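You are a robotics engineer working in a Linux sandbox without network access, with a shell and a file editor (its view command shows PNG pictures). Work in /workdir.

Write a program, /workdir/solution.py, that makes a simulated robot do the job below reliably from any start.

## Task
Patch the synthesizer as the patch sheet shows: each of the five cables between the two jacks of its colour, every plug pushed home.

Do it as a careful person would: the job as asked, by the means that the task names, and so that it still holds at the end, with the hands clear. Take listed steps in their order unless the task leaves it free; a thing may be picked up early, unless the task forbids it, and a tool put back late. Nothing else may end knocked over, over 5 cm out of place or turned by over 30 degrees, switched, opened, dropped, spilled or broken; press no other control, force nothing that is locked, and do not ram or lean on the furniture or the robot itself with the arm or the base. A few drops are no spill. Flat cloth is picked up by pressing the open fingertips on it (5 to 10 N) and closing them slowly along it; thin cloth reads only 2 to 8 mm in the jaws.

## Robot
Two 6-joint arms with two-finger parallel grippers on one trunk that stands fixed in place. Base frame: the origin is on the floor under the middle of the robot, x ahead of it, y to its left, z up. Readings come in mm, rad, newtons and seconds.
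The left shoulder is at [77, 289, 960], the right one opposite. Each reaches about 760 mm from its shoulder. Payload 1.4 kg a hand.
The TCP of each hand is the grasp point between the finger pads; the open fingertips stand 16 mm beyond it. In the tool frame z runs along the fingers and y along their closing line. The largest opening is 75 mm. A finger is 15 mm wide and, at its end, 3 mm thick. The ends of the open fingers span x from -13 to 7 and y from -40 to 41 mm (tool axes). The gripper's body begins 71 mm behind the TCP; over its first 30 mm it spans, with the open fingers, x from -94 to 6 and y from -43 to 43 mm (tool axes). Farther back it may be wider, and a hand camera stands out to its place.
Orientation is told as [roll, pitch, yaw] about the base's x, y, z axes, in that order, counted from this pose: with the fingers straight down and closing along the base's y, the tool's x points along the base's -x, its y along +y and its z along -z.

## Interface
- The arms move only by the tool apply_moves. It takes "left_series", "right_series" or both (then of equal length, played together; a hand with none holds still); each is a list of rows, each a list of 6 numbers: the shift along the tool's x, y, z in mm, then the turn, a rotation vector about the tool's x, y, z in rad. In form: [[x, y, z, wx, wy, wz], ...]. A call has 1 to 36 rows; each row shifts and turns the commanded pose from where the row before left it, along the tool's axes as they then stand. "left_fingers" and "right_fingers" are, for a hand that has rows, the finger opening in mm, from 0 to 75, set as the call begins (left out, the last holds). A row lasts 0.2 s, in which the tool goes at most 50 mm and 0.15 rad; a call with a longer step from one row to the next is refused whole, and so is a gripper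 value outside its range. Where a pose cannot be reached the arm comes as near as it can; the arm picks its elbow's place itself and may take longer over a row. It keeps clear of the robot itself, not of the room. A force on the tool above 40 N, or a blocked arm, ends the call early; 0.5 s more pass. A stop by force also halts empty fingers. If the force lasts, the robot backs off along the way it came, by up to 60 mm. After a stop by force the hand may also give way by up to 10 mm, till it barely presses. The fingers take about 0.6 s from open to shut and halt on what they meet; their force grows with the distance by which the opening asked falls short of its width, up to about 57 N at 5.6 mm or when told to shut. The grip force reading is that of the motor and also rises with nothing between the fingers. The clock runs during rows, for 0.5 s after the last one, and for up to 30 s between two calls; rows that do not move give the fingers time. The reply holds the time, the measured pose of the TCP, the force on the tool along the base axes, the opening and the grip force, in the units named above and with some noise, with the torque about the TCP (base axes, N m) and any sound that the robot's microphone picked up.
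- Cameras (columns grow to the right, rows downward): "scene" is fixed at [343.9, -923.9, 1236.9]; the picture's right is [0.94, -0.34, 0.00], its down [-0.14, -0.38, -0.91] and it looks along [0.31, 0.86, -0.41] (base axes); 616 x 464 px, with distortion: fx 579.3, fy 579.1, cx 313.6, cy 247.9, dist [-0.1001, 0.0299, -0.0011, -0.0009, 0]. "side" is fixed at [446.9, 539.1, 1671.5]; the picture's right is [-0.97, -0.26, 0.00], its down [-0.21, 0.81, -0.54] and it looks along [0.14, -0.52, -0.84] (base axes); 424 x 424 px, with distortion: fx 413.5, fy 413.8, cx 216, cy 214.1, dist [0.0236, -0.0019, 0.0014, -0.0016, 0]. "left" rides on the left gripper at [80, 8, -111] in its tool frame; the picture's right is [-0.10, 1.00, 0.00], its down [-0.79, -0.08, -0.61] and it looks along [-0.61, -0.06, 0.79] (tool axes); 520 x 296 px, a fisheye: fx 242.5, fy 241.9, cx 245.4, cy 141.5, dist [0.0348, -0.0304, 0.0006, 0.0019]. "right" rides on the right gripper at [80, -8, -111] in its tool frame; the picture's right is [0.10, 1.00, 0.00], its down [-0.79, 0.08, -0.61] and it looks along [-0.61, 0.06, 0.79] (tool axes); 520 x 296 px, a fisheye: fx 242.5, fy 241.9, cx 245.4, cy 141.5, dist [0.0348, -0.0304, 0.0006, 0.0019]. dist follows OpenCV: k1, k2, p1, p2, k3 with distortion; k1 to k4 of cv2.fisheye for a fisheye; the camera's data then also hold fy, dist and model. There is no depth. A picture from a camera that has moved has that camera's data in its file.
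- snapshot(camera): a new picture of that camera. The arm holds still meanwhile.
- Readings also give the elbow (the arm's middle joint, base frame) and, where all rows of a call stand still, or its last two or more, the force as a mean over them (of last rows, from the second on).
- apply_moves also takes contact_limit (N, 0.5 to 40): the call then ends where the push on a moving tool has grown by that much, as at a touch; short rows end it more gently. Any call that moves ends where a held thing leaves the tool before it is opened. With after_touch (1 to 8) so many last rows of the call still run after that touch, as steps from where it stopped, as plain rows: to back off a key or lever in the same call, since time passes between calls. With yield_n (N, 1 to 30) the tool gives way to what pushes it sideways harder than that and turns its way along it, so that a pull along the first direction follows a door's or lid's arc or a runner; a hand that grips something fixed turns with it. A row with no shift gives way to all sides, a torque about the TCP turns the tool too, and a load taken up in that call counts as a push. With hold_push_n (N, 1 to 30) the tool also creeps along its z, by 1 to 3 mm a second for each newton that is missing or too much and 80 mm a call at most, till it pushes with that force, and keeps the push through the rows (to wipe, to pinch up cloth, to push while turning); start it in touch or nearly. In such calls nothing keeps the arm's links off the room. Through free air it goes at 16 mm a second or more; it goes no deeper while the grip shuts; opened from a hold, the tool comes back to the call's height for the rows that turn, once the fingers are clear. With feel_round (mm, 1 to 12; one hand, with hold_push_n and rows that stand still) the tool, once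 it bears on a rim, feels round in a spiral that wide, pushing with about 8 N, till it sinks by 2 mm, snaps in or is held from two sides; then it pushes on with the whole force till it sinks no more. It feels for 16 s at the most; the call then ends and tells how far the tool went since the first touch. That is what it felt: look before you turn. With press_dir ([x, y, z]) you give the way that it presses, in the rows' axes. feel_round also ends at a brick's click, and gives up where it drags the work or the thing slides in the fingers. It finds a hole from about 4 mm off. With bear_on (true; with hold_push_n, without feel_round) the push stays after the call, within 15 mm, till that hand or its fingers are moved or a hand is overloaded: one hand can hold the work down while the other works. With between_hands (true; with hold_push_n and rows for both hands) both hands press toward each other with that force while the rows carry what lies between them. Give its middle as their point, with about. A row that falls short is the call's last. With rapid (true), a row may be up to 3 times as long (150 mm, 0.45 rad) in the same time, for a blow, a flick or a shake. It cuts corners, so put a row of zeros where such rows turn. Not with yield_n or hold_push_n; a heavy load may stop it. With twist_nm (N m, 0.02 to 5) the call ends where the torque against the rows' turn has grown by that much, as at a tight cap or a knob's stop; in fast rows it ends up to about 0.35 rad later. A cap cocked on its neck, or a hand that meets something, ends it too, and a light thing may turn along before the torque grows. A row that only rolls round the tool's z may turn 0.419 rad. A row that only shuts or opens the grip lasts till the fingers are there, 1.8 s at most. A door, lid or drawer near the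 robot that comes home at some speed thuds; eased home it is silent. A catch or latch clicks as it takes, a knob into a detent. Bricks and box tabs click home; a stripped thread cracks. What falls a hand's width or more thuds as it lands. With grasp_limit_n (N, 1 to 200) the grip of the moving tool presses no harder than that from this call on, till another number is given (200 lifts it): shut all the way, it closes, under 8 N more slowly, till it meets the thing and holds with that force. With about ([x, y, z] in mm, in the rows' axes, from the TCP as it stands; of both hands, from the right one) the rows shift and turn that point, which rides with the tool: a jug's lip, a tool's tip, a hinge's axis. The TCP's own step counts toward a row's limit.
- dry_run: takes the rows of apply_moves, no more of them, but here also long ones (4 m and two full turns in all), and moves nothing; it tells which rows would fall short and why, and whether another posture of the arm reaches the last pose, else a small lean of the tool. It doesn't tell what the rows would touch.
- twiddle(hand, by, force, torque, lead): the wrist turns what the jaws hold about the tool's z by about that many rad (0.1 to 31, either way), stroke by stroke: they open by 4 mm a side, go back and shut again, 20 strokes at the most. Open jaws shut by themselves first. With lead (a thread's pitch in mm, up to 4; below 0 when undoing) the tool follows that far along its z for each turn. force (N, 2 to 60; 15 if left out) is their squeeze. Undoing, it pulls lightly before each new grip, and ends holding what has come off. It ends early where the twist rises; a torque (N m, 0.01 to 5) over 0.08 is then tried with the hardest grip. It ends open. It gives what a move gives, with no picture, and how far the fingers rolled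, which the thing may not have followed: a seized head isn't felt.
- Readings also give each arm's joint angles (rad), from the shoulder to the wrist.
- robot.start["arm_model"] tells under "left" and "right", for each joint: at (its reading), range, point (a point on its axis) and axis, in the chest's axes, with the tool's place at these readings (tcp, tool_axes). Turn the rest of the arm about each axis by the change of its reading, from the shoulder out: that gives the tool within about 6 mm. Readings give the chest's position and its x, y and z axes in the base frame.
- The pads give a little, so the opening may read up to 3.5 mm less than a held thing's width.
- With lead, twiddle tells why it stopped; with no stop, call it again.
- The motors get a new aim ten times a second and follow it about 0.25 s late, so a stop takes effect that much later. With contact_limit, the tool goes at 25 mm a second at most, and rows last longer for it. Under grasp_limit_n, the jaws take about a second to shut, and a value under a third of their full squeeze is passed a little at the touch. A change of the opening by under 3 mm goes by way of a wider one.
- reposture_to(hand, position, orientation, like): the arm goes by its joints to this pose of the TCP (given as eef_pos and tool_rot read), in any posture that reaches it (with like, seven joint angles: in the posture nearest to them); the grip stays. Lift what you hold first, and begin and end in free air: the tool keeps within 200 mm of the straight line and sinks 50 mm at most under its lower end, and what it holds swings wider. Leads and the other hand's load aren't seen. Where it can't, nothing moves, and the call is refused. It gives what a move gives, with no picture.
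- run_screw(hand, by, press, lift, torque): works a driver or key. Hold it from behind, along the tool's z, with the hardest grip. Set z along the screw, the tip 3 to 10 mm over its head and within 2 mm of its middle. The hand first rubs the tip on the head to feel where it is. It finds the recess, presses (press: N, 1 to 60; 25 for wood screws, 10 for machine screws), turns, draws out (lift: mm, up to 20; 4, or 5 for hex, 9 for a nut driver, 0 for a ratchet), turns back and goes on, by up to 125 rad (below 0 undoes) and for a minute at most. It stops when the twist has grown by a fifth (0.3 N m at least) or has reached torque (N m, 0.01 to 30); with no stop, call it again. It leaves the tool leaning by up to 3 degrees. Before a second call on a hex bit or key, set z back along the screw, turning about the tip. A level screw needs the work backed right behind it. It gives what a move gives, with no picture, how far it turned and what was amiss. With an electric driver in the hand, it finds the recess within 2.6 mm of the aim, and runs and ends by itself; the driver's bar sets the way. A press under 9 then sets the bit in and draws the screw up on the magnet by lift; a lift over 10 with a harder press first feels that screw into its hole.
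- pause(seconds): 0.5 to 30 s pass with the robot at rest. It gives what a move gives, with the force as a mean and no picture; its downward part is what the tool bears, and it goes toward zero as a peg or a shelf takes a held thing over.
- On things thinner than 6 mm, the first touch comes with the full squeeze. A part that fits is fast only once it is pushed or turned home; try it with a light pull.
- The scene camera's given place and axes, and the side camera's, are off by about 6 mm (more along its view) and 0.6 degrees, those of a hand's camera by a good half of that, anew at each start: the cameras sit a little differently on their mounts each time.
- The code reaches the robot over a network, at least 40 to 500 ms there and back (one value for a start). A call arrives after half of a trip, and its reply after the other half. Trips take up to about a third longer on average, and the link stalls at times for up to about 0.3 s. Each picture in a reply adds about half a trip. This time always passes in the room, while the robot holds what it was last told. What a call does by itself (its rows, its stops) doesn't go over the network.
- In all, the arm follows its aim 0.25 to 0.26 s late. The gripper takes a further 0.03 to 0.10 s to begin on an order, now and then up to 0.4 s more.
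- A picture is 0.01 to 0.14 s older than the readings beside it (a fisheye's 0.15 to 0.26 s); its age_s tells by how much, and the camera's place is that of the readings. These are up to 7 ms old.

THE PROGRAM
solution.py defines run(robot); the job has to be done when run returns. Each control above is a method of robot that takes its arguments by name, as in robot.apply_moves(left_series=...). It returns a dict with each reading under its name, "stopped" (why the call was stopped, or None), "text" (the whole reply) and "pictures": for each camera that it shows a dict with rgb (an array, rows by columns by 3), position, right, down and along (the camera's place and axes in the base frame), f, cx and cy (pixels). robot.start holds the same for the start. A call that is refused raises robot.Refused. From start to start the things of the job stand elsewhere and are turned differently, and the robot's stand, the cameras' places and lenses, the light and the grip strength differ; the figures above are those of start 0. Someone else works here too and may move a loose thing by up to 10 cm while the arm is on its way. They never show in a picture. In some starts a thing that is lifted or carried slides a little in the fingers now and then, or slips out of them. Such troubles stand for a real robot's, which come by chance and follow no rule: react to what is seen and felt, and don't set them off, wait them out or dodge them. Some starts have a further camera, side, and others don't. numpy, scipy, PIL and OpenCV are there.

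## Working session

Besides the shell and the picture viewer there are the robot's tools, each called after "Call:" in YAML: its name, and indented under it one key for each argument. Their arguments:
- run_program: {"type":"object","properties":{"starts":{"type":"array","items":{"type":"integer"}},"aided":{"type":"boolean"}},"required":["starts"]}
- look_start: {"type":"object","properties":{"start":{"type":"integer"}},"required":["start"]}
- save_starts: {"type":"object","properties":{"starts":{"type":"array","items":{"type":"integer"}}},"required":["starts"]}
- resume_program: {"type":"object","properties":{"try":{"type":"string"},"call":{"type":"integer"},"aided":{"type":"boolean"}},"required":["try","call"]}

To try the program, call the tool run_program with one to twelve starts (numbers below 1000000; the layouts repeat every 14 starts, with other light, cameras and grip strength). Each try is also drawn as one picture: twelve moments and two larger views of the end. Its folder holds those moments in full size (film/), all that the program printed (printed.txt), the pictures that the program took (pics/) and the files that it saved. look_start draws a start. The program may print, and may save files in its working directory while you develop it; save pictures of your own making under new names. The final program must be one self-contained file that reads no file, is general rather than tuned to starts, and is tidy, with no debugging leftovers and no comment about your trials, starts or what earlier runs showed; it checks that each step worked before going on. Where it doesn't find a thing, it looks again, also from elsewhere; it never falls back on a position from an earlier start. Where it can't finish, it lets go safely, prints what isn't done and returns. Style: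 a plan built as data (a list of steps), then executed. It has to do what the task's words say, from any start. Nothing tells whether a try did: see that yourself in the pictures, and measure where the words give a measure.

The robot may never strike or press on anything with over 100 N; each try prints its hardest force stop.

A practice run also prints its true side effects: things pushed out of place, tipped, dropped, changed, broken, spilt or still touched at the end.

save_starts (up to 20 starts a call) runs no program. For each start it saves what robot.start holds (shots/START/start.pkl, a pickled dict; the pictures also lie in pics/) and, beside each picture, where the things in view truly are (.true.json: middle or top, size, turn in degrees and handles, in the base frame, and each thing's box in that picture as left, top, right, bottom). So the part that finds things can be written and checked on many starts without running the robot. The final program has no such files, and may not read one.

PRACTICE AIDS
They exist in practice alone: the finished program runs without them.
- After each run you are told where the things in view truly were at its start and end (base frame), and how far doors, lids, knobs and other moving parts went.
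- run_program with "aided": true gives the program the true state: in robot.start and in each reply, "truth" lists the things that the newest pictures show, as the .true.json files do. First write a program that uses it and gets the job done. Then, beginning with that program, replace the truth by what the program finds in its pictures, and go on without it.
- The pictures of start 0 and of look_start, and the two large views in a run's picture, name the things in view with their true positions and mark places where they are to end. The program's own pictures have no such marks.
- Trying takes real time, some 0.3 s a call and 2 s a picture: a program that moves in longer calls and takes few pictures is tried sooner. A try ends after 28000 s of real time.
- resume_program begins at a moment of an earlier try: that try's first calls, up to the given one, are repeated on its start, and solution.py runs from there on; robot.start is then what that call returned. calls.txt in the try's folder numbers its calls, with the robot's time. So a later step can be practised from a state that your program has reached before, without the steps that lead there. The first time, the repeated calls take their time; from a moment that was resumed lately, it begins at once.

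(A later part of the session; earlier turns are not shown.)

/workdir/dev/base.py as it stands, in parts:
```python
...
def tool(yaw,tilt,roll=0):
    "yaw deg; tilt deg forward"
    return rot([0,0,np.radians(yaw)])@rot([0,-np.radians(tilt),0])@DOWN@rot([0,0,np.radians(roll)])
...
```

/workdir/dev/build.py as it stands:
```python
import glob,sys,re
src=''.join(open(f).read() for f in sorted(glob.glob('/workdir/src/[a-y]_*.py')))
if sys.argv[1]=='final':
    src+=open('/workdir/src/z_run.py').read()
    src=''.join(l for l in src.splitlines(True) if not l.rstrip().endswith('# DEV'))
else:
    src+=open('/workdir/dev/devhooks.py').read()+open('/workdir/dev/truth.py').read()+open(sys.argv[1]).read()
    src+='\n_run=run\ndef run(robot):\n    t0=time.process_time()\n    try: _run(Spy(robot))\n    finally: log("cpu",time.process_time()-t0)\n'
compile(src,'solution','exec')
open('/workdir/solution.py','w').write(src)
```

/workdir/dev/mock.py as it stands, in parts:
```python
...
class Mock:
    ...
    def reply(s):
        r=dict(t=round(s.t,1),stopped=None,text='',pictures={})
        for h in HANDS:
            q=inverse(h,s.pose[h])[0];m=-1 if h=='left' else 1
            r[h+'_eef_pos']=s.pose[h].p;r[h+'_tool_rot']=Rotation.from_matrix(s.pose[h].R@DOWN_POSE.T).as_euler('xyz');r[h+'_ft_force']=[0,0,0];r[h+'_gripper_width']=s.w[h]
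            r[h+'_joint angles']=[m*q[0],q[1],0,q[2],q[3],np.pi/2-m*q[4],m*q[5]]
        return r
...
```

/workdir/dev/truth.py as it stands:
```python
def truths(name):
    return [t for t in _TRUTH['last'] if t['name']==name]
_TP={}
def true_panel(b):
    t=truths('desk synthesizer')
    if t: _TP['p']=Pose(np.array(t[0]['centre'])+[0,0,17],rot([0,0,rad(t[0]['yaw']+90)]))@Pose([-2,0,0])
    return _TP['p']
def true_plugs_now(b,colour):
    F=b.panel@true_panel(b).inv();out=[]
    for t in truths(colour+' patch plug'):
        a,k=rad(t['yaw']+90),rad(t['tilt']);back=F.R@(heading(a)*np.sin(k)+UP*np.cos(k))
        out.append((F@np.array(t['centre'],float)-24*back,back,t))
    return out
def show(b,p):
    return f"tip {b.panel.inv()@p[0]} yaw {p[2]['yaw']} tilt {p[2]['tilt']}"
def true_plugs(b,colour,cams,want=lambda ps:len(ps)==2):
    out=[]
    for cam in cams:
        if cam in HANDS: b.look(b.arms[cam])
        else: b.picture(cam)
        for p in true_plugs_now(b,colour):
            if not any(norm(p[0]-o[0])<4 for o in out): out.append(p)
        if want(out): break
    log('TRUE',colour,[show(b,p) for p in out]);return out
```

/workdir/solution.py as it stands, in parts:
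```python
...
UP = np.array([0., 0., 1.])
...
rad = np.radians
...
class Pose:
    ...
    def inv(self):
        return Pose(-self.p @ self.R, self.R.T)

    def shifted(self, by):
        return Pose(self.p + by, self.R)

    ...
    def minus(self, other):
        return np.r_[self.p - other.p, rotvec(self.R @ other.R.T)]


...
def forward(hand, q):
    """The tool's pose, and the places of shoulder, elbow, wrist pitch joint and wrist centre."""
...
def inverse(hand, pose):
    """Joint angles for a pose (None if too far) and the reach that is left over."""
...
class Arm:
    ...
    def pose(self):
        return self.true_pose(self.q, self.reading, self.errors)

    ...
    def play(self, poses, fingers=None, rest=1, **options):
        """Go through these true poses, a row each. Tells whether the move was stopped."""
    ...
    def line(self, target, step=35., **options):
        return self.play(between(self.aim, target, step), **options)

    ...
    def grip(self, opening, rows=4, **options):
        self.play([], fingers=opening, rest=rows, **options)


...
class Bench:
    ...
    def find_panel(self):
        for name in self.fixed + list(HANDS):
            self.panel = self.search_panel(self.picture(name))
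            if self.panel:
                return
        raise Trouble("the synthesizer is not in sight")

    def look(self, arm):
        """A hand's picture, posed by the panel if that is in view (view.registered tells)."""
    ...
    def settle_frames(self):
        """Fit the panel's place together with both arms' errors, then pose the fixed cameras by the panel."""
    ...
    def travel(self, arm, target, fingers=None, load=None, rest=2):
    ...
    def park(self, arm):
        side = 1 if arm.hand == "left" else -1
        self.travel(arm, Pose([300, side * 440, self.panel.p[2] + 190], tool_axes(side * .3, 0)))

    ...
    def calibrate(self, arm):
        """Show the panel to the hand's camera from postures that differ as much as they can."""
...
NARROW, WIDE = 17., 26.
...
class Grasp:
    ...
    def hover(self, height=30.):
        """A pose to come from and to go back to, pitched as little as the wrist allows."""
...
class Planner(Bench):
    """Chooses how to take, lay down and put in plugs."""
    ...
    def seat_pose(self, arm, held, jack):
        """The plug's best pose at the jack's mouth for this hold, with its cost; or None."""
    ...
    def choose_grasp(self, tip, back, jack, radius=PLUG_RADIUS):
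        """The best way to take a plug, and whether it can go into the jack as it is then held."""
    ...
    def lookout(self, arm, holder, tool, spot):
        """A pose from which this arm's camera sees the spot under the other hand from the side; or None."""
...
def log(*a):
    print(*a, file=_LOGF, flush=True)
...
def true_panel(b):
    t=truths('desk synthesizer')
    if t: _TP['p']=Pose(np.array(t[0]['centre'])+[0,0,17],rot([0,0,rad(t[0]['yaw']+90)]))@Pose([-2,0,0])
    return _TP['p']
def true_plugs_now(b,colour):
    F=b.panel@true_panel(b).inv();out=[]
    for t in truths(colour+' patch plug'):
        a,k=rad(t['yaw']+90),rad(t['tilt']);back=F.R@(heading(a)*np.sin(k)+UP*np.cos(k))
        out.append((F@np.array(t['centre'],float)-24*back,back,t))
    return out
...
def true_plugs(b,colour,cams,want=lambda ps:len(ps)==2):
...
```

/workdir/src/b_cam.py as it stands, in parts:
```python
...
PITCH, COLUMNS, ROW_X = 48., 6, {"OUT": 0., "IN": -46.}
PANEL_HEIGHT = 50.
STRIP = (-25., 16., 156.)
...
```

```bash
cd /workdir; ls runs/008_start0 runs/008_start0/film; grep -v "^   TEXT" runs/008_start0/log.txt | head -150 | cut -c1-220
```

```text
runs/008_start0:
calls.txt
film
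film.png
log.txt
pics
printed.txt
solution.py
v

runs/008_start0/film:
00_0s.png
01_19s.png
02_47s.png
03_85s.png
04_108s.png
05_137s.png
06_181s.png
07_224s.png
08_290s.png
09_385s.png
10_476s.png
11_539s.png
[pic 1 scene]
search scene 12
  left t=5.2 rows=12 at=[301.2 440.6 999.3] err=[1.2 0.6 1.3] F=[-1.9 -1.  -0.9] w=75.0 {} None 
  right t=9.4 rows=17 at=[474.9 -16.  896.1] err=[-0.   0.1  3.1] F=[-0.2  0.   0. ] w=11.9 {'right_fingers': 12.0} None 
[pic 2 right]
look right (11, array([-18.6,  -8.1,  12.8,   1.6,   2.7,  -5.3]))
  right t=12.6 rows=10 at=[ 475.6 -196.5  925.7] err=[-1.  -0.4 -2.5] F=[1.8 0.6 0.1] w=11.9 {'right_fingers': 12.0} None 
[pic 3 right]
look right (45, array([-10.4,  -4.2,   6.7,   2. ,   0.2,  -1.5]))
  right t=15.8 rows=9 at=[425.4 -74.6 893.8] err=[-0.2  2.   0.8] F=[-1.1 -1.6  0.2] w=11.9 {'right_fingers': 12.0} None 
[pic 4 right]
look right (46, array([-7.5,  0.2,  0.6,  0.9, -1.2,  0.2]))
  right t=19.3 rows=10 at=[ 528.  -194.8  930.2] err=[1.5 0.8 2.4] F=[-0.9  1.1  0.9] w=11.9 {'right_fingers': 12.0} None 
[pic 5 right]
look right (46, array([-4.3,  0.9, -2.4, -0.1, -1.2, -0.2]))
  right t=22.8 rows=12 at=[ 302.7 -439.9  998. ] err=[ 2.7  0.2 -0. ] F=[ 1.1 -0.5  0. ] w=11.9 {} None 
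  left t=26.6 rows=15 at=[473.6  44.2 892.8] err=[-0.8  0.3 -0.2] F=[ 1.5 -1.6  1.1] w=12.2 {'left_fingers': 12.0} None 
[pic 6 left]
look left (45, array([-25.9, -12.1,  15.4,  -0.4,  -0.7,   0.2]))
  left t=30.0 rows=10 at=[472.3 164.5 925.8] err=[-1.   0.6 -2.2] F=[ 2.  -0.3  0.5] w=12.2 {'left_fingers': 12.0} None 
[pic 7 left]
look left (46, array([-4.9,  6.5,  3.3, -0.3, -3. ,  0. ]))
  left t=33.3 rows=9 at=[424.8  42.4 894.4] err=[ 0.5 -1.1  1.4] F=[-2.1  1.5  0. ] w=12.2 {'left_fingers': 12.0} None 
[pic 8 left]
look left (46, array([-1. , -4.5,  1.3,  1.1,  0.7, -0.1]))
  left t=36.6 rows=9 at=[525.1 165.4 928.9] err=[1.7 1.1 0.9] F=[-3.   0.7 -0.7] w=12.2 {'left_fingers': 12.0} None 
[pic 9 left]
look left (46, array([-3.8,  3.5, -4.4, -0.9, -0.8,  0.2]))
errors left [-0.5 -1.   0.9 -1.2 -0.2  0.3] [ 1.8  1.  -3.3] [-0.  -0.1 -0.   0.2  0.1  0.2]
errors right [-1.6  0.2  0.6  1.1  2.   5.3] [ 1.2 -1.2  0.3] [ 0.1 -0.1  0.1 -0.   0.  -0.2]
panel [525.   -9.2 795.5] -0.7052363060744021 rms 0.49675411944509285
  left t=40.8 rows=13 at=[300.1 439.7 985.8] err=[ 0.1 -0.2  0.3] F=[-0.3  0.1 -1.3] w=12.2 {} None 
[pic 10 side]
========= yellow ('OUT', 0)
[pic 11 side]
TRUE yellow ['tip [-77. 262. -44.] yaw -90.0 tilt 90', 'tip [-77. 218. -44.] yaw -90.0 tilt 90']
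grasp left lean 75 roll -5 bite 5.2 direct True cost 4.2 of 202
  right t=42.5 rows=3 at=[ 301.5 -440.5  985.8] err=[ 1.5 -0.5  0.2] F=[ 0.3 -1.2  1.2] w=11.9 {} None 
  left t=45.5 rows=12 at=[483.9 257.5 792.2] err=[ 0.7  0.5 -0.7] F=[-0.4  0.5  1. ] w=26.2 {'left_fingers': 26.0} None 
[pic 12 left]
look left (25, array([ 2. , -0. , -2.2, -0.1, -0.5, -0.2]))
  left t=47.1 rows=3 at=[484.4 255.3 771.1] err=[1.2 0.2 0.1] F=[ 2.6 -0.4 -0.1] w=26.2 {} None 
  left t=48.7 rows=5 at=[483.5 255.3 762.9] err=[0.3 0.9 2.9] F=[ 1.2 -0.7  3.8] w=26.2 {} None 
  left t=50.9 rows=5 at=[483.2 255.2 762.7] err=[-0.   0.8  2.7] F=[-3.1 -0.1  2.4] w=10.6 {'left_fingers': 0.0} None 
[pic 13 left]
look left (19, array([ 0.6,  0.3, -1. , -0. , -0. , -0.1]))
  left t=52.6 rows=3 at=[484.6 256.1 791.5] err=[ 1.3 -0.9 -1.4] F=[ 3.3  0.1 -1.7] w=10.6 {} None 
[pic 14 left]
look left (27, array([ 0.3, -0.4, -1.4, -0.1,  0.1, -0.1]))
TRUE yellow ['tip [-73.9 264.  -18.1] yaw -90.0 tilt 85', 'tip [-77. 217. -44.] yaw -90.0 tilt 90']
   INHAND tip [27.7  0.5 18.3] model [27.9  0.  19.4] lean 76.19185819983198 75.0
mouth yaw -0.7052363060744021
  left t=58.0 rows=21 at=[513.7 111.3 874.4] err=[-1.3  0.3  2. ] F=[0.5 0.  0.4] w=10.6 {} None 
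[pic 15 left]
look left (13, array([ 0.5,  0.2,  0.4, -0.4, -0.5, -0.3]))
  right t=63.6 rows=22 at=[497.1 -69.8 893.3] err=[ 0.6 -0.7  0.9] F=[-3.1 -0.9  0.2] w=0.0 {'right_fingers': 0.0} None 
  left t=65.0 rows=4 at=[513.6 111.8 839.5] err=[-1.5  0.8  0. ] F=[-1.1  0.5  1. ] w=10.6 {} None 
  left t=66.1 rows=3 at=[513.2 112.1 833.3] err=[-1.8  1.1 -0.2] F=[-0.5  0.9  1.3] w=10.6 {} None 
  left t=67.3 rows=3 at=[515.6 110.7 835.2] err=[-0.9  0.6  1.6] F=[-0.4  0.4  1. ] w=10.6 {} None 
  left t=68.5 rows=3 at=[514.7 110.7 831.6] err=[-1.3  0.3 -0.6] F=[-0.6 -0.2  0.3] w=10.6 {} None 
[pic 16 left]
look left None
TRUE yellow ['tip [  0.6 120.    6. ] yaw -87.0 tilt 1', 'tip [-68.1 183.8 -49. ] yaw -29.0 tilt 60']
   INHAND tip [25.7  0.3 19.8] model [27.9  0.  19.4] lean 75.79191261234118 75.0
[pic 17 right]
look right (31, array([-0.4, -3.2,  0.9, -0.6, -0.2, -0.3]))
TRUE yellow ['tip [  0.6 120.    6. ] yaw -87.0 tilt 1', 'tip [-68.1 183.8 -49. ] yaw -29.0 tilt 60']
   INHAND tip [25.7  0.3 19.8] model [27.9  0.  19.4] lean 75.79191261234118 75.0
   BLIND ERROR [ 0.6 -0.   0. ]
  left t=70.3 rows=3 at=[514.7 111.4 829.6] err=[-0.4  0.5  0.2] F=[-0.1  0.4  0.7] w=10.6 {} None 
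  left t=85.0 rows=10 at=[511.6 112.4 812.2] err=[ -3.7   1.6 -18.1] F=[-2.1  1.4  8.3] w=10.6 {'hold_push_n': 15, 'press_dir': [0.964982659380708, 0.0018855103243865417, 0.26230690411301444], 'feel_round': 4} stopped in
7]
right_mean force: [-1.32, -0.4, -0.07]
right_ft_torque: [0.02, -0.01, -0.02]
right_gripper_width: 0.0
right_grip_force: 44.2
right_joint angles: [0.34, 0.829, 0.0, 1.052, 1.101, 0.836, -1.492]
right_elbow: [261.9, -228.2, 1138.1]
left joints allow a turn about the tool's z of: [2.269, -1.222]
the left tool went since the first touch: [-3.1, 1.8, -6.5]
chest position: [-0.3, 0.1, 960.1]
chest axes: [[1.0, 0.0, 0.0001], [0.0, 1.0, 0.0], [-0.0001, 0.0, 1.0]]
heard: snap
stopped in row 10 (left hand): it sank and bears again, or is held from two sides; the commanded pose is now the measured one
[pic 18 right]
look right (24, array([-1.2, -0.9,  0.3, -0.2, -0. , -0.7]))
TRUE yellow ['tip [ -2.  121.  -11.9] yaw -87.0 tilt 5', 'tip [-73.3 191.9 -49.6] yaw -57.0 tilt 61']
   INHAND tip [26.   1.6 17.4] model [27.9  0.  19.4] lean 85.61520961410582 75.0
[pic 19 left]
look left None
  left t=88.6 rows=4 at=[511.3 111.6 813.1] err=[-0.3 -0.8  0.9] F=[-1.2  0.3  1.5] w=21.6 {'left_fingers': 22.0} None 
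  left t=90.0 rows=4 at=[485.1 115.1 808.7] err=[-1.9  1.9 -7.6] F=[ 1.9 -0.3 -1.5] w=21.6 {} None 
  left t=91.3 rows=4 at=[471.  113.  860.1] err=[-1.1 -0.3 -6.2] F=[ 0.7 -0.5 -2.6] w=21.6 {} None 
[pic 20 left]
look left None
[pic 21 right]
look right (30, array([-0.9, -0.3,  0.5, -0.2, -0.1, -0.5]))
TRUE yellow ['tip [  0.7 120.  -12. ] yaw -86.0 tilt 1', 'tip [-72.7 191.8 -49.4] yaw -56.0 tilt 59']
  right t=97.0 rows=22 at=[ 297.  -437.9  986.6] err=[-3.1  2.   1.2] F=[-0.9  0.2  0.5] w=0.0 {} None 
  left t=100.6 rows=15 at=[300.6 438.9 986.4] err=[ 0.6 -1.1  0.9] F=[-1.  -0.8  0.1] w=21.6 {} None 
========= yellow ('IN', 0)
[pic 22 side]
TRUE yellow ['tip [  0.7 120.  -12. ] yaw -86.0 tilt 1', 'tip [-72.7 191.8 -49.4] yaw -56.0 tilt 59']
grasp left lean 60 roll -45 bite 6.0 direct True cost 1.3 of 61
  right t=102.4 rows=3 at=[ 297.  -438.   986.7] err=[-3.1  2.   1.3] F=[ 0.2  0.3 -1.1] w=0.0 {} None 
  left t=105.4 rows=12 at=[449.5 217.1 784. ] err=[-3.2  1.2 -4.7] F=[-1.2  0.   0.6] w=25.6 {'left_fingers': 26.0} None 
[pic 23 left]
look left (40, array([ 4. ,  2.7, -0.4,  0.1,  0.2, -0.6]))
  left t=107.1 rows=3 at=[463.9 209.6 772.1] err=[-3.9  2.4 -3.3] F=[-2.7 -0.2  0.3] w=25.6 {} None 
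  left t=108.5 rows=4 at=[469.4 205.6 766.8] err=[-3.8  1.7 -3.7] F=[-1.6  0.2  1.5] w=25.6 {} None 
  left t=110.3 rows=5 at=[471.1 204.4 767.4] err=[-2.1  0.5 -3.1] F=[0.1 0.4 0.3] w=0.0 {'left_fingers': 0.0} None 
[pic 24 left]
look left (37, array([ 2.5,  2.7,  0.5,  0.1,  0.2, -0.2]))
  left t=112.0 rows=3 at=[452.1 217.7 784.6] err=[-0.6  1.7 -4.1] F=[ 2.5  0.1 -0.9] w=0.0 {} None 
[pic 25 left]
look left (38, array([ 0.6,  0.5,  0.1,  0.1,  0.4, -0.4]))
TRUE yellow ['tip [  0.7 120.  -12. ] yaw -86.0 tilt 1', 'tip [-72.7 185.6 -49.3] yaw -53.0 tilt 62']
TROUBLE missed
  left t=114.2 rows=4 at=[450.9 217.9 784.4] err=[-2.   2.  -4.2] F=[ 1.7  0.  -0.2] w=30.0 {'left_fingers': 30.0} None 
  left t=117.2 rows=12 at=[300.8 437.8 985.6] err=[ 0.7 -2.2  0.1] F=[-0.1 -1.1 -0.6] w=30.0 {} None 
  right t=118.8 rows=4 at=[ 296.5 -437.7  986.3] err=[-3.6  2.2  0.9] F=[ 1.3 -0.7  0.5] w=30.0 {'right_fingers': 30.0} None 
  right t=120.0 rows=3 at=[ 296.4 -437.6  986.1] err=[-3.7  2.2  0.7] F=[ 1.4 -0.7  1. ] w=30.0 {} None 
========= red ('OUT', 1)
[pic 26 side]
TRUE red ['tip [-70.8 358.3 -44. ] yaw -90.0 tilt 90', 'tip [-71.5 314.3 -44. ] yaw -90.0 tilt 90']
grasp left lean 80 roll 0 bite 6.0 direct False cost 6.2 of 190
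  right t=121.6 rows=3 at=[ 296.4 -437.6  986.1] err=[-3.7  2.2  0.7] F=[ 1.8 -0.7 -0.2] w=30.0 {} None 
  left t=124.4 rows=11 at=[485.1 349.8 788.5] err=[-4.4  0.7 -3.6] F=[ 3.7  0.5 -0.6] w=26.0 {'left_fingers': 26.0} None 
[pic 27 left]
look left (5, array([ 2. , -1.2, -0.4, -0. , -0.2, -0.2]))
  left t=126.0 rows=3 at=[485.4 349.9 768.5] err=[-4.   0.8 -1.6] F=[ 0.1 -0.3  0. ] w=26.0 {} None 
  left t=127.6 rows=5 at=[485.5 349.7 758.7] err=[-3.9  0.6 -0.3] F=[ 1.  -0.5  4.3] w=26.0 {} None 
  left t=129.4 rows=5 at=[485.3 349.3 759. ] err=[-4.1  0.2 -0. ] F=[ 0.1 -0.8  4.8] w=10.6 {'left_fingers': 0.0} None 
[pic 28 left]
look left None
  left t=130.7 rows=3 at=[486.5 348.9 785.9] err=[-3.  -0.2 -6.2] F=[-0.2  0.2 -0.8] w=10.6 {} None 
[pic 29 left]
look left (5, array([ 1.7, -0.9, -0.7, -0.1, -0.1, -0.1]))
TRUE red ['tip [-69.7 360.7 -17.6] yaw -91.0 tilt 91', 'tip [-71.5 313.3 -44. ] yaw -90.0 tilt 90']
   INHAND tip [24.7  2.8 12.9] model [28.4  0.  15.8] lean 79.98333794119327 80.0
stage cost 2.4 at [-56.2 368.9 -44. ] heading -60 take left 60
  left t=134.5 rows=12 at=[485.2 333.7 787.3] err=[-3.6 -0.2 -4.8] F=[ 2.1  0.3 -0.8] w=10.6 {} None 
  left t=135.7 rows=3 at=[485.5 334.  768.4] err=[-3.3  0.1 -1.6] F=[0.8 0.1 1.5] w=10.6 {} None 
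  left t=137.2 rows=5 at=[484.9 334.4 759.3] err=[-3.9  0.5 -1.8] F=[ 0.7 -0.7  3.3] w=10.6 {} None 
[pic 30 left]
look left None
TRUE red ['tip [-56.2 373.4 -43.6] yaw -148.0 tilt 91', 'tip [-71.3 316.3 -44. ] yaw -97.0 tilt 90']
   INHAND tip [30.2  5.7 13.2] model [28.4  0.  15.8] lean 80.20654684103036 80.0
  left t=138.9 rows=4 at=[483.7 334.8 759.4] err=[-5.2  0.9 -1.7] F=[ 1.8 -0.8  3.1] w=17.5 {'left_fingers': 17.0} None 
[pic 31 left]
```

View /workdir/start0/pics/000_scene.png

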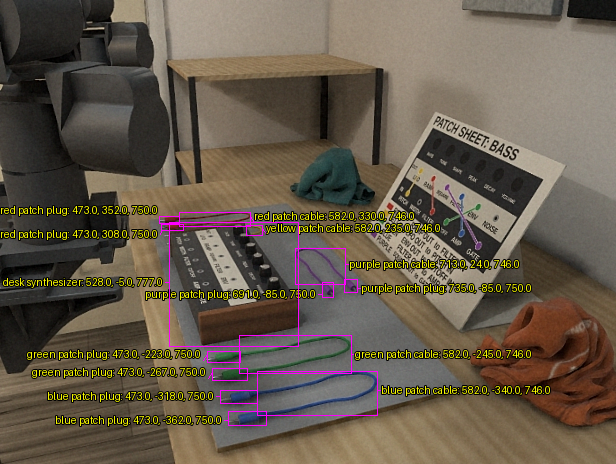

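View /workdir/start0/pics/000_side.png

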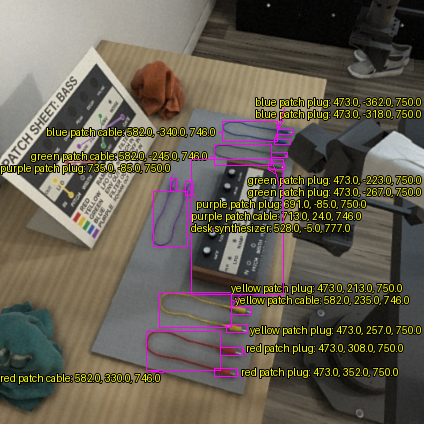

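View /workdir/runs/008_start0/film.png

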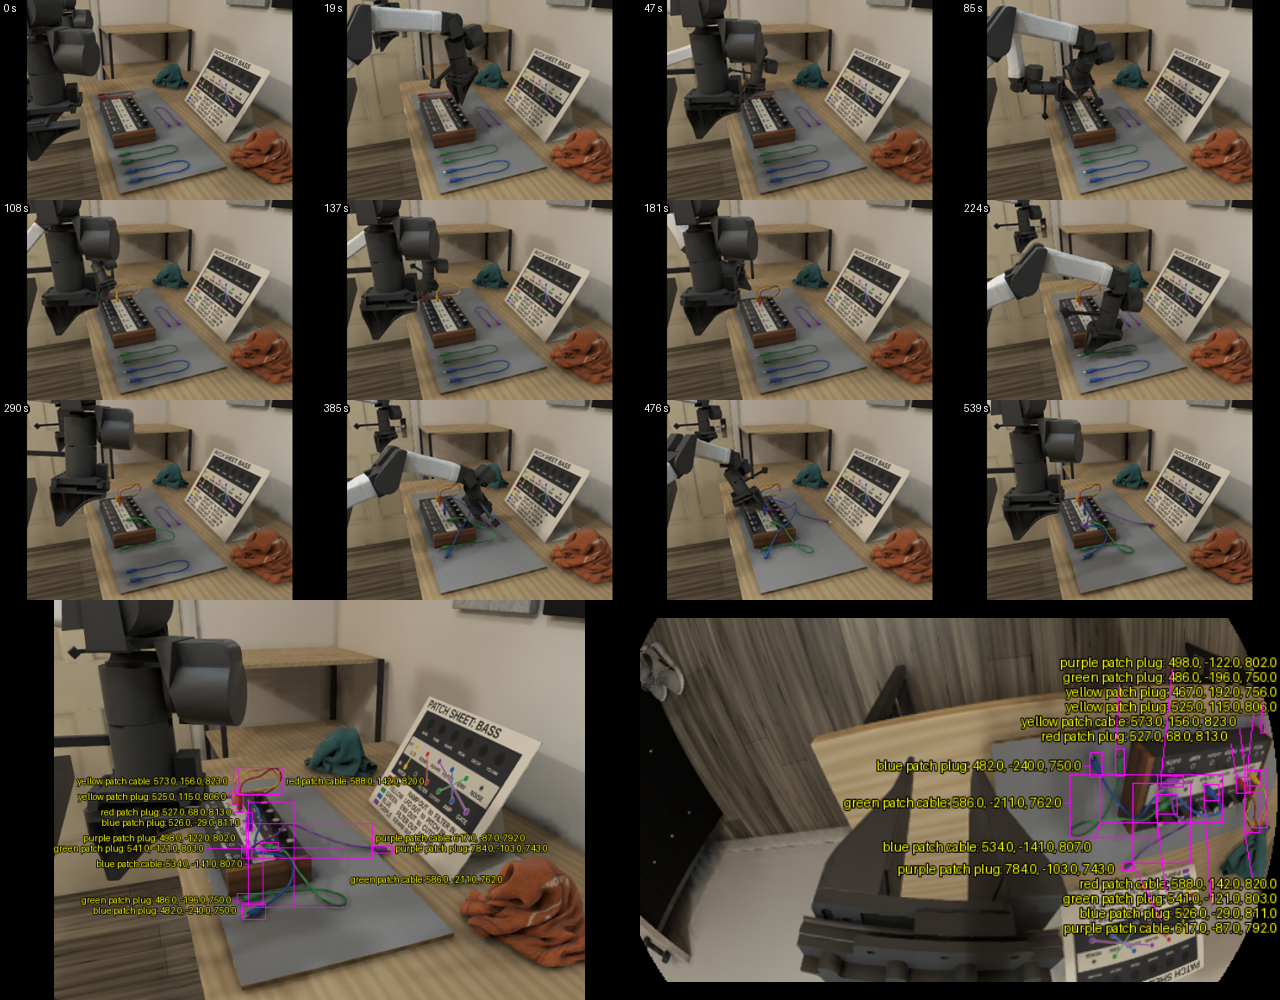

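```bash
cd /workdir; grep -v "^   TEXT" runs/008_start0/log.txt | sed -n '150,600p' | grep -E "====|TRUE|INHAND|BLIND|TROUBLE|grasp|stage|since|heard" | cut -c1-200
```

```text
TRUE red ['tip [-67.8 367.7 -43.6] yaw -127.0 tilt 91', 'tip [-71.3 316.3 -44. ] yaw -97.0 tilt 90']
   INHAND tip [30.2 -6.3 13.6] model [28.4  0.  15.8] lean 79.62811026110258 80.0
TRUE red ['tip [-65.8 368.2 -38.2] yaw -126.0 tilt 99', 'tip [-71.3 316.3 -44. ] yaw -97.0 tilt 90']
   INHAND tip [29.1 -6.5 21.3] model [25.3  0.  26.6] lean 68.17672873132028 59.99999999999999
TRUE red ['tip [-59.2 373.7 -22.1] yaw -145.0 tilt 85', 'tip [-69.8 319.7 -44. ] yaw -103.0 tilt 90']
   INHAND tip [29.   2.8 29.8] model [25.3  0.  26.6] lean 59.749984168233354 59.99999999999999
TRUE red ['tip [ 1.  73.2  1. ] yaw -100.0 tilt 3', 'tip [-15.5 220.2 -47.8] yaw 30.0 tilt 76']
   INHAND tip [26.7 -0.8 30.2] model [25.3  0.  26.6] lean 61.66517004323317 59.99999999999999
TRUE red ['tip [ 1.  73.2  1. ] yaw -100.0 tilt 3', 'tip [-15.9 220.  -47.8] yaw 29.0 tilt 76']
   INHAND tip [26.7 -0.8 30.2] model [25.3  0.  26.6] lean 61.66517004323317 59.99999999999999
   BLIND ERROR [ 1.1  1.2 -5. ]
the left tool went since the first touch: [-0.4, -0.4, -6.9]
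TRUE red ['tip [-0.1 72.5 -4.8] yaw -97.0 tilt 8', 'tip [ -8.3 223.2 -44. ] yaw 48.0 tilt 90']
   INHAND tip [29.6  0.5 24.2] model [25.3  0.  26.6] lean 71.96965135299581 59.99999999999999
TRUE red ['tip [ 0.6 72.1 -4.9] yaw -93.0 tilt 4', 'tip [ -8.3 223.2 -44. ] yaw 48.0 tilt 90']
========= red ('IN', 2)
TRUE red ['tip [ 0.6 72.1 -4.9] yaw -93.0 tilt 4', 'tip [ -8.3 223.2 -44. ] yaw 48.0 tilt 90']
grasp left lean -45 roll 0 bite 6.0 direct False cost 8.5 of 127
TRUE red ['tip [ 0.6 73.  -4.9] yaw -88.0 tilt 4', 'tip [ -7.2 227.1 -16.6] yaw 48.0 tilt 91']
   INHAND tip [-20.6   4.3  31.2] model [-19.3   0.   32.8] lean -46.75703694604306 -45.0
stage cost 3.6 at [  1.  188.8 -44. ] heading 105 take left 60
TRUE red ['tip [ 0.6 72.9 -4.9] yaw -87.0 tilt 4', 'tip [  2.4 194.1 -43.6] yaw 17.0 tilt 91']
   INHAND tip [-18.7   3.5  28.9] model [-19.3   0.   32.8] lean -46.47932260801541 -45.0
TRUE red ['tip [ 0.6 72.9 -4.9] yaw -85.0 tilt 4', 'tip [  3.1 199.  -44. ] yaw 29.0 tilt 90']
   INHAND tip [-14.1   8.2  25.3] model [-19.3   0.   32.8] lean -45.49923548083305 -45.0
TROUBLE the left arm cannot reach its way
========= green ('OUT', 4)
TRUE green ['tip [ -80.8 -216.6  -44. ] yaw -90.0 tilt 90', 'tip [ -81.6 -260.6  -44. ] yaw -90.0 tilt 90']
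grasp right lean 75 roll 0 bite 6.0 direct True cost 3.6 of 208
TRUE green ['tip [ -80.8 -216.6  -44. ] yaw -90.0 tilt 90', 'tip [ -82.6 -260.6  -16.6] yaw -90.0 tilt 91']
   INHAND tip [29.1  0.8 21.4] model [28.1  0.  18.6] lean 76.76498601028987 75.0
stage cost 2.4 at [-100.7 -254.6  -44. ] heading -45 take right 60
TRUE green ['tip [ -78.3 -201.6  -44. ] yaw -120.0 tilt 90', 'tip [-101.  -253.9  -41.6] yaw -133.0 tilt 91']
   INHAND tip [29.1  0.8 20. ] model [28.1  0.  18.6] lean 76.79080767871208 75.0
TRUE green ['tip [ -79.3 -202.6  -44. ] yaw -120.0 tilt 90', 'tip [-103.8 -257.1  -45.1] yaw -126.0 tilt 85']
   INHAND tip [28.3 -3.5 23. ] model [28.1  0.  18.6] lean 70.7642264356845 75.0
TRUE green ['tip [ -79.3 -202.6  -44. ] yaw -120.0 tilt 90', 'tip [-103.8 -257.2  -45.5] yaw -126.0 tilt 84']
   INHAND tip [26.4 -5.1 29. ] model [25.3  0.  26.6] lean 55.27872580654548 59.99999999999999
TRUE green ['tip [ -78.3 -202.6  -44. ] yaw -120.0 tilt 90', 'tip [-103.9 -251.8  -14.3] yaw -133.0 tilt 87']
   INHAND tip [28.5 -0.6 30.6] model [25.3  0.  26.6] lean 57.93212945959996 59.99999999999999
TRUE green ['tip [ -31.8 -167.4  -49. ] yaw 144.0 tilt 68', 'tip [  5.5 -72.2   6. ] yaw -83.0 tilt 3']
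   INHAND tip [22.9  0.6 30.1] model [25.3  0.  26.6] lean 63.559049505312885 59.99999999999999
TRUE green ['tip [ -31.8 -167.4  -49. ] yaw 144.0 tilt 68', 'tip [  5.5 -72.2   6. ] yaw -83.0 tilt 3']
   INHAND tip [22.9  0.6 30.1] model [25.3  0.  26.6] lean 63.559049505312885 59.99999999999999
   BLIND ERROR [ 5.5 -0.3  0. ]
the right tool went since the first touch: [-9.3, -5.7, -2.5]
TRUE green ['tip [ -38.8 -164.9  -49. ] yaw 164.0 tilt 68', 'tip [ -5.1 -76.3   1.3] yaw -83.0 tilt 9']
   INHAND tip [21.7 -0.1 24.1] model [25.3  0.  26.6] lean 76.9642118468084 59.99999999999999
TRUE green ['tip [ -67.2 -185.9  -44. ] yaw -85.0 tilt 90', 'tip [-14.2 -66.1   3.4] yaw -136.0 tilt 74']
TROUBLE the right arm fell short
========= green ('IN', 3)
TRUE green ['tip [ -67.2 -185.9  -44. ] yaw -85.0 tilt 90', 'tip [-14.2 -66.1   3.4] yaw -136.0 tilt 74']
TROUBLE no grasp
========= blue ('OUT', 3)
TRUE blue ['tip [ -82.5 -311.6  -44. ] yaw -90.0 tilt 90', 'tip [ -82.2 -355.6  -44. ] yaw -90.0 tilt 90']
grasp right lean 75 roll 0 bite 6.0 direct True cost 3.6 of 205
TRUE blue ['tip [ -82.5 -311.6  -44. ] yaw -90.0 tilt 90', 'tip [ -83.2 -353.1  -18. ] yaw -91.0 tilt 90']
   INHAND tip [25.3  1.7 16.4] model [28.1  0.  18.6] lean 74.75167784333264 75.0
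TRUE blue ['tip [ -31.4 -217.3  -48.4] yaw 147.0 tilt 72', 'tip [ -0.8 -21.9  13. ] yaw -93.0 tilt 1']
   INHAND tip [20.8  3.2 16.8] model [28.1  0.  18.6] lean 75.54772731441791 75.0
TRUE blue ['tip [ -31.4 -217.3  -48.4] yaw 147.0 tilt 72', 'tip [ -0.8 -21.9  13. ] yaw -93.0 tilt 1']
   INHAND tip [20.8  3.2 16.8] model [28.1  0.  18.6] lean 75.54772731441791 75.0
   BLIND ERROR [-0.8  2.1  7. ]
the right tool went since the first touch: [-3.8, -5.0, -9.6]
TRUE blue ['tip [ -33.  -215.3  -48.4] yaw 152.0 tilt 72', 'tip [ -3.  -25.8  -7.9] yaw -93.0 tilt 6']
   INHAND tip [20.3 -1.1 15. ] model [28.1  0.  18.6] lean 83.1375019018993 75.0
TRUE blue ['tip [ -33.  -215.3  -48.4] yaw 152.0 tilt 72', 'tip [ -0.8 -23.9  -7. ] yaw -95.0 tilt 1']
========= blue ('IN', 4)
TRUE blue ['tip [ -33.  -215.3  -48.4] yaw 152.0 tilt 72', 'tip [ -0.8 -23.9  -7. ] yaw -95.0 tilt 1']
grasp right lean 60 roll -15 bite 6.0 direct True cost 1.3 of 205
TRUE blue ['tip [ -32.  -215.2  -48.4] yaw 143.0 tilt 72', 'tip [ -0.8 -23.9  -7. ] yaw -95.0 tilt 1']
TROUBLE missed
========= purple ('OUT', 2)
TRUE purple ['tip [ 164.2 -106.8  -44. ] yaw 0.0 tilt 90', 'tip [ 207.2 -107.6  -44. ] yaw 0.0 tilt 90']
grasp right lean 125 roll -25 bite 2.4 direct False cost 11.0 of 14
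TRUE purple ['tip [ 147.7 -108.6  -22. ] yaw -1.0 tilt 90', 'tip [ 208.2 -107.6  -44. ] yaw 0.0 tilt 90']
   INHAND tip [22.9  1.4 -0.6] model [22.6  0.   1.4] lean 124.85394802589764 125.00000000000001
stage cost 5.8 at [  35.3 -352.   -44. ] heading 90 take right 60
TRUE purple ['tip [  29.4 -347.5  -44. ] yaw 1.0 tilt 90', 'tip [288.4 -84.5 -55.8] yaw 106.0 tilt 81']
   INHAND tip [17.   2.5  0.9] model [22.6  0.   1.4] lean 124.39912994597576 125.00000000000001
TRUE purple ['tip [  19.1 -342.7  -45.3] yaw -27.0 tilt 87', 'tip [288.  -82.3 -55.8] yaw 109.0 tilt 81']
   INHAND tip [13.4 12.7  4.5] model [22.6  0.   1.4] lean 120.61550239695276 125.00000000000001
TRUE purple ['tip [  22.7 -341.5  -44. ] yaw -23.0 tilt 90', 'tip [288.  -81.3 -55.8] yaw 109.0 tilt 81']
   INHAND tip [11.8 12.3 21.5] model [25.3  0.  26.6] lean 58.45670640297925 59.99999999999999
TRUE purple ['tip [  24.1 -343.3  -20.4] yaw -7.0 tilt 89', 'tip [288.  -81.3 -55.8] yaw 109.0 tilt 81']
   INHAND tip [11.   6.4 25.2] model [25.3  0.  26.6] lean 57.49557816177699 59.99999999999999
TRUE purple ['tip [ 5.9 24.6 16.1] yaw -49.0 tilt 5', 'tip [265.  -93.2 -52.8] yaw 65.0 tilt 71']
   INHAND tip [11.6  0.4 25.8] model [25.3  0.  26.6] lean 62.77027669862639 59.99999999999999
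TRUE purple ['tip [ 5.9 24.6 16.1] yaw -49.0 tilt 5', 'tip [265.2 -92.8 -52.8] yaw 66.0 tilt 71']
   INHAND tip [11.6  0.4 25.8] model [25.3  0.  26.6] lean 62.77027669862639 59.99999999999999
   BLIND ERROR [ 5.9  0.5 10.1]
the right tool went since the first touch: [2.2, -0.6, -2.4]
TRUE purple ['tip [ 5.5 20.5  1.4] yaw -57.0 tilt 20', 'tip [263.2 -96.6 -44.8] yaw 48.0 tilt 88']
   INHAND tip [ 8.2 -7.3 22. ] model [25.3  0.  26.6] lean 82.00752445028837 59.99999999999999
TRUE purple ['tip [40.6 -1.   8. ] yaw 59.0 tilt 90', 'tip [266.2 -91.6 -44.8] yaw 60.0 tilt 88']
TROUBLE the right arm fell short
========= purple ('IN', 5)
TRUE purple ['tip [40.6 -1.   8. ] yaw 59.0 tilt 90', 'tip [266.2 -91.6 -44.8] yaw 60.0 tilt 88']
grasp right lean 60 roll 0 bite 6.0 direct True cost 1.7 of 65
TRUE purple ['tip [39.7 -4.7 31.4] yaw 60.0 tilt 91', 'tip [265.  -94.4 -44.8] yaw 55.0 tilt 88']
   INHAND tip [28.2  0.9 29.1] model [25.3  0.  26.6] lean 60.71969551099451 59.99999999999999
TRUE purple ['tip [ -43.7 -114.2   56.9] yaw -21.0 tilt 175', 'tip [ 232.8 -116.4  -57.6] yaw -74.0 tilt 74']
   INHAND tip [-16.7   1.8   3.6] model [25.3  0.  26.6] lean -119.48860519274416 59.99999999999999
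TRUE purple ['tip [ -43.7 -114.2   56.9] yaw -21.0 tilt 175', 'tip [ 232.8 -116.4  -57.6] yaw -74.0 tilt 74']
   INHAND tip [-16.7   1.8   3.6] model [25.3  0.  26.6] lean -119.48860519274416 59.99999999999999
   BLIND ERROR [ 2.3  5.8 50.9]
the right tool went since the first touch: [-6.5, -7.8, -0.9]
```

```bash
cd /workdir; ls -la --time-style=full-iso runs/004_start*/film.png runs/004_start*/solution.py; head -20 runs/008_start0/calls.txt; sed -i 's/^PANEL_HEIGHT = 50\./PANEL_HEIGHT = 51.5/' src/b_cam.py
cat > dev/exp4.py <<'EOF'
def rel(arm,t): 
    d=arm.pose.minus(t);return np.round(np.r_[d[:3],np.degrees(d[3:])],2)
def run(robot):
    np.set_printoptions(precision=2, suppress=True, linewidth=200)
    b=Planner(robot);b.find_panel();true_panel(b)
    L,R=b.arms['left'],b.arms['right']
    b.park(L);b.calibrate(R);b.park(R);b.calibrate(L);b.settle_frames();b.park(L)
    ps=true_plugs(b,'yellow',['side']);ps.sort(key=lambda p:p[0][1]);tip,back,_=ps[0]
    jack=('OUT',0)
    g,direct=b.choose_grasp(tip,back,jack);arm=g.arm
    b.travel(arm,g.hover(),fingers=WIDE);b.look(arm)
    arm.line(g.tool.shifted(8*g.away),step=12);arm.line(g.tool.shifted(-5*UP),step=4,rest=2);arm.grip(0,5)
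    arm.line(g.hover(),rest=2);b.look(arm)
    mouth,_=b.seat_pose(arm,g.held,jack)
    at=lambda h:mouth.shifted(h*UP)@g.held.inv()
    b.travel(arm,at(45),load=g.held.p)
    lk=b.lookout(R,arm,at(6),mouth.p+12*UP);b.travel(R,lk,fingers=0)
    T=at(14)
    arm.line(T,step=12,rest=2);log('A0',rel(arm,T))
    for i in range(3): arm.play([],rest=5);log('wait',rel(arm,T))
    for name,off in (('up',[0,0,15]),('diag',[-8,8,15])):
        for sh in ([0,0,0],[0,0,0],[1,0,0],[0,1,0],[-1,0,0],[0,-1,0],[2,2,0]):
            t=T.shifted(np.array(sh,float))
            arm.play([t.shifted(np.array(off,float))]*2+[t.shifted(9*UP),t.shifted(6*UP),t.shifted(3*UP),t],rest=2);log(name,sh,rel(arm,t))
    for ax in range(3):
        e=np.eye(3)[ax]
        for s in (.5,1,1.5,2,2.5,2,1.5,1,.5,0,-.5,-1,0):
            arm.play([T.shifted(s*e)],rest=1);log('step',ax,s,rel(arm,T))
    for sh in ([0,0,0],[1,0,0],[0,1,0],[-1,0,0],[0,-1,0]):
        t=T.shifted(np.array(sh,float));q=inverse(arm.hand,t)[0]
        arm.play([forward(arm.hand,q+rad(a)*np.array([1,1,-1,1,1,1]))[0] for a in (.8,.8,-.6,-.6,.4,.4,-.25,-.25,.1,0)],rest=2);log('dither',sh,rel(arm,t))
    arm.line(at(6),step=3,rest=2);b.look(R)
    p=[p for p in true_plugs_now(b,'yellow') if p[2]['tilt']<20][0];log('TRUE err',p[0]-mouth.p,'model',arm.pose@g.held.p-mouth.p)
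    held=arm.pose.inv()@p[0];corr=g.held.p-held
    off=arm.pose.R@corr
    def tipnow(): return arm.pose@held-mouth.p
    for sh in ([0,0],[1.5,0],[-1.5,0],[0,1.5],[0,-1.5],[2.5,0],[0,2.5],[-2.5,0],[0,-2.5],[0,0]):
        s=off+np.r_[sh,0]
        arm.play([at(h).shifted(s) for h in (10,20,14,10,7,5)],rest=2);e=tipnow()[:2]-sh;s=s-np.r_[e,0]
        arm.play([at(h).shifted(s) for h in (10,20,14,10,7,5)],rest=2);t0=tipnow()
        arm.play([at(h).shifted(s) for h in (3,1,-1,-3)],rest=2);log('CAPTURE',sh,t0,tipnow(),arm.force)
        arm.play([at(h).shifted(s) for h in (0,4,8)],rest=1)
    arm.play([at(h).shifted(s) for h in (10,20,14,10,7,5)],rest=2);log('before',tipnow());b.look(R)
    for h in range(2,-34,-3):
        arm.play([at(h).shifted(s)],rest=2);log('PUSH',h,tipnow(),rel(arm,at(h).shifted(s)),arm.force)
        if 'snap' in arm.reply['text']: break
    b.look(R);true_plugs(b,'yellow',['side'])
    arm.line(arm.pose,rest=2);arm.grip(22,4);b.look(R);true_plugs(b,'yellow',['side'])
EOF
cd dev && python3 build.py exp4.py
```

```text
-rw-r--r-- 1 agent agent 1453379 1970-01-01 00:00:00.000000000 +0000 runs/004_start0/film.png
-rw-r--r-- 1 agent agent    7162 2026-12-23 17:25:58.143305713 +0000 runs/004_start0/solution.py
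-rw-r--r-- 1 agent agent 1460684 1970-01-01 00:00:00.000000000 +0000 runs/004_start2/film.png
-rw-r--r-- 1 agent agent    7162 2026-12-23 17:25:56.828723692 +0000 runs/004_start2/solution.py
-rw-r--r-- 1 agent agent 1448559 1970-01-01 00:00:00.000000000 +0000 runs/004_start5/film.png
-rw-r--r-- 1 agent agent    7162 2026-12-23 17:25:56.957221754 +0000 runs/004_start5/solution.py
1 0.1 s snapshot
2 5.2 s apply_moves
3 9.4 s apply_moves
4 9.5 s snapshot
5 12.6 s apply_moves
6 12.7 s snapshot
7 15.8 s apply_moves
8 15.9 s snapshot
9 19.3 s apply_moves
10 19.3 s snapshot
11 22.8 s apply_moves
12 26.6 s apply_moves
13 26.6 s snapshot
14 30.0 s apply_moves
15 30.1 s snapshot
16 33.3 s apply_moves
17 33.3 s snapshot
18 36.6 s apply_moves
19 36.6 s snapshot
20 40.8 s apply_moves
```

Call:
run_program:
  starts: [0]
  aided: true

```text
start 0: the program ran to its end; ended at 246 s after 154 calls; force stops 0; side effects: none; picture: runs/009_start0/film.png
truly, at the start (base frame, mm): red patch cable middle [582.0, 330.0, 746.0]; red patch plug middle [473.0, 352.0, 750.0], turned -90.0 degrees; red patch plug middle [473.0, 308.0, 750.0], turned -90.0 degrees; yellow patch cable middle [582.0, 235.0, 746.0]; yellow patch plug middle [473.0, 257.0, 750.0], turned -90.0 degrees; yellow patch plug middle [473.0, 213.0, 750.0], turned -90.0 degrees; green patch cable middle [582.0, -245.0, 746.0]; green patch plug middle [473.0, -223.0, 750.0], turned -90.0 degrees; green patch plug middle [473.0, -267.0, 750.0], turned -90.0 degrees; blue patch cable middle [582.0, -340.0, 746.0]; blue patch plug middle [473.0, -318.0, 750.0], turned -90.0 degrees; blue patch plug middle [473.0, -362.0, 750.0], turned -90.0 degrees; purple patch cable middle [713.0, 24.0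, 746.0]; purple patch plug middle [691.0, -85.0, 750.0], turned 0.0 degrees; purple patch plug middle [735.0, -85.0, 750.0], turned 0.0 degrees; desk synthesizer middle [528.0, -5.0, 777.0], turned -90.0 degrees
truly, at the end (base frame, mm): red patch cable middle [582.0, 330.0, 746.0]; red patch plug middle [473.0, 352.0, 750.0], turned -90.0 degrees; red patch plug middle [473.0, 308.0, 750.0], turned -90.0 degrees; yellow patch cable middle [582.0, 169.0, 797.0]; yellow patch plug middle [481.0, 249.0, 750.0], turned -120.0 degrees; yellow patch plug middle [527.0, 115.0, 810.0], turned -85.0 degrees; green patch cable middle [582.0, -245.0, 746.0]; green patch plug middle [473.0, -223.0, 750.0], turned -90.0 degrees; green patch plug middle [473.0, -267.0, 750.0], turned -90.0 degrees; blue patch cable middle [582.0, -340.0, 746.0]; blue patch plug middle [473.0, -318.0, 750.0], turned -90.0 degrees; blue patch plug middle [473.0, -362.0, 750.0], turned -90.0 degrees; purple patch cable middle [713.0, 24.0, 746.0]; purple patch plug middle [692.0, -85.0, 750.0], turned 0.0 degrees; purple patch plug middle [736.0, -85.0, 750.0], turned 0.0 degrees; desk synthesizer middle [529.0, -5.0, 777.0], turned -90.0 degrees
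```

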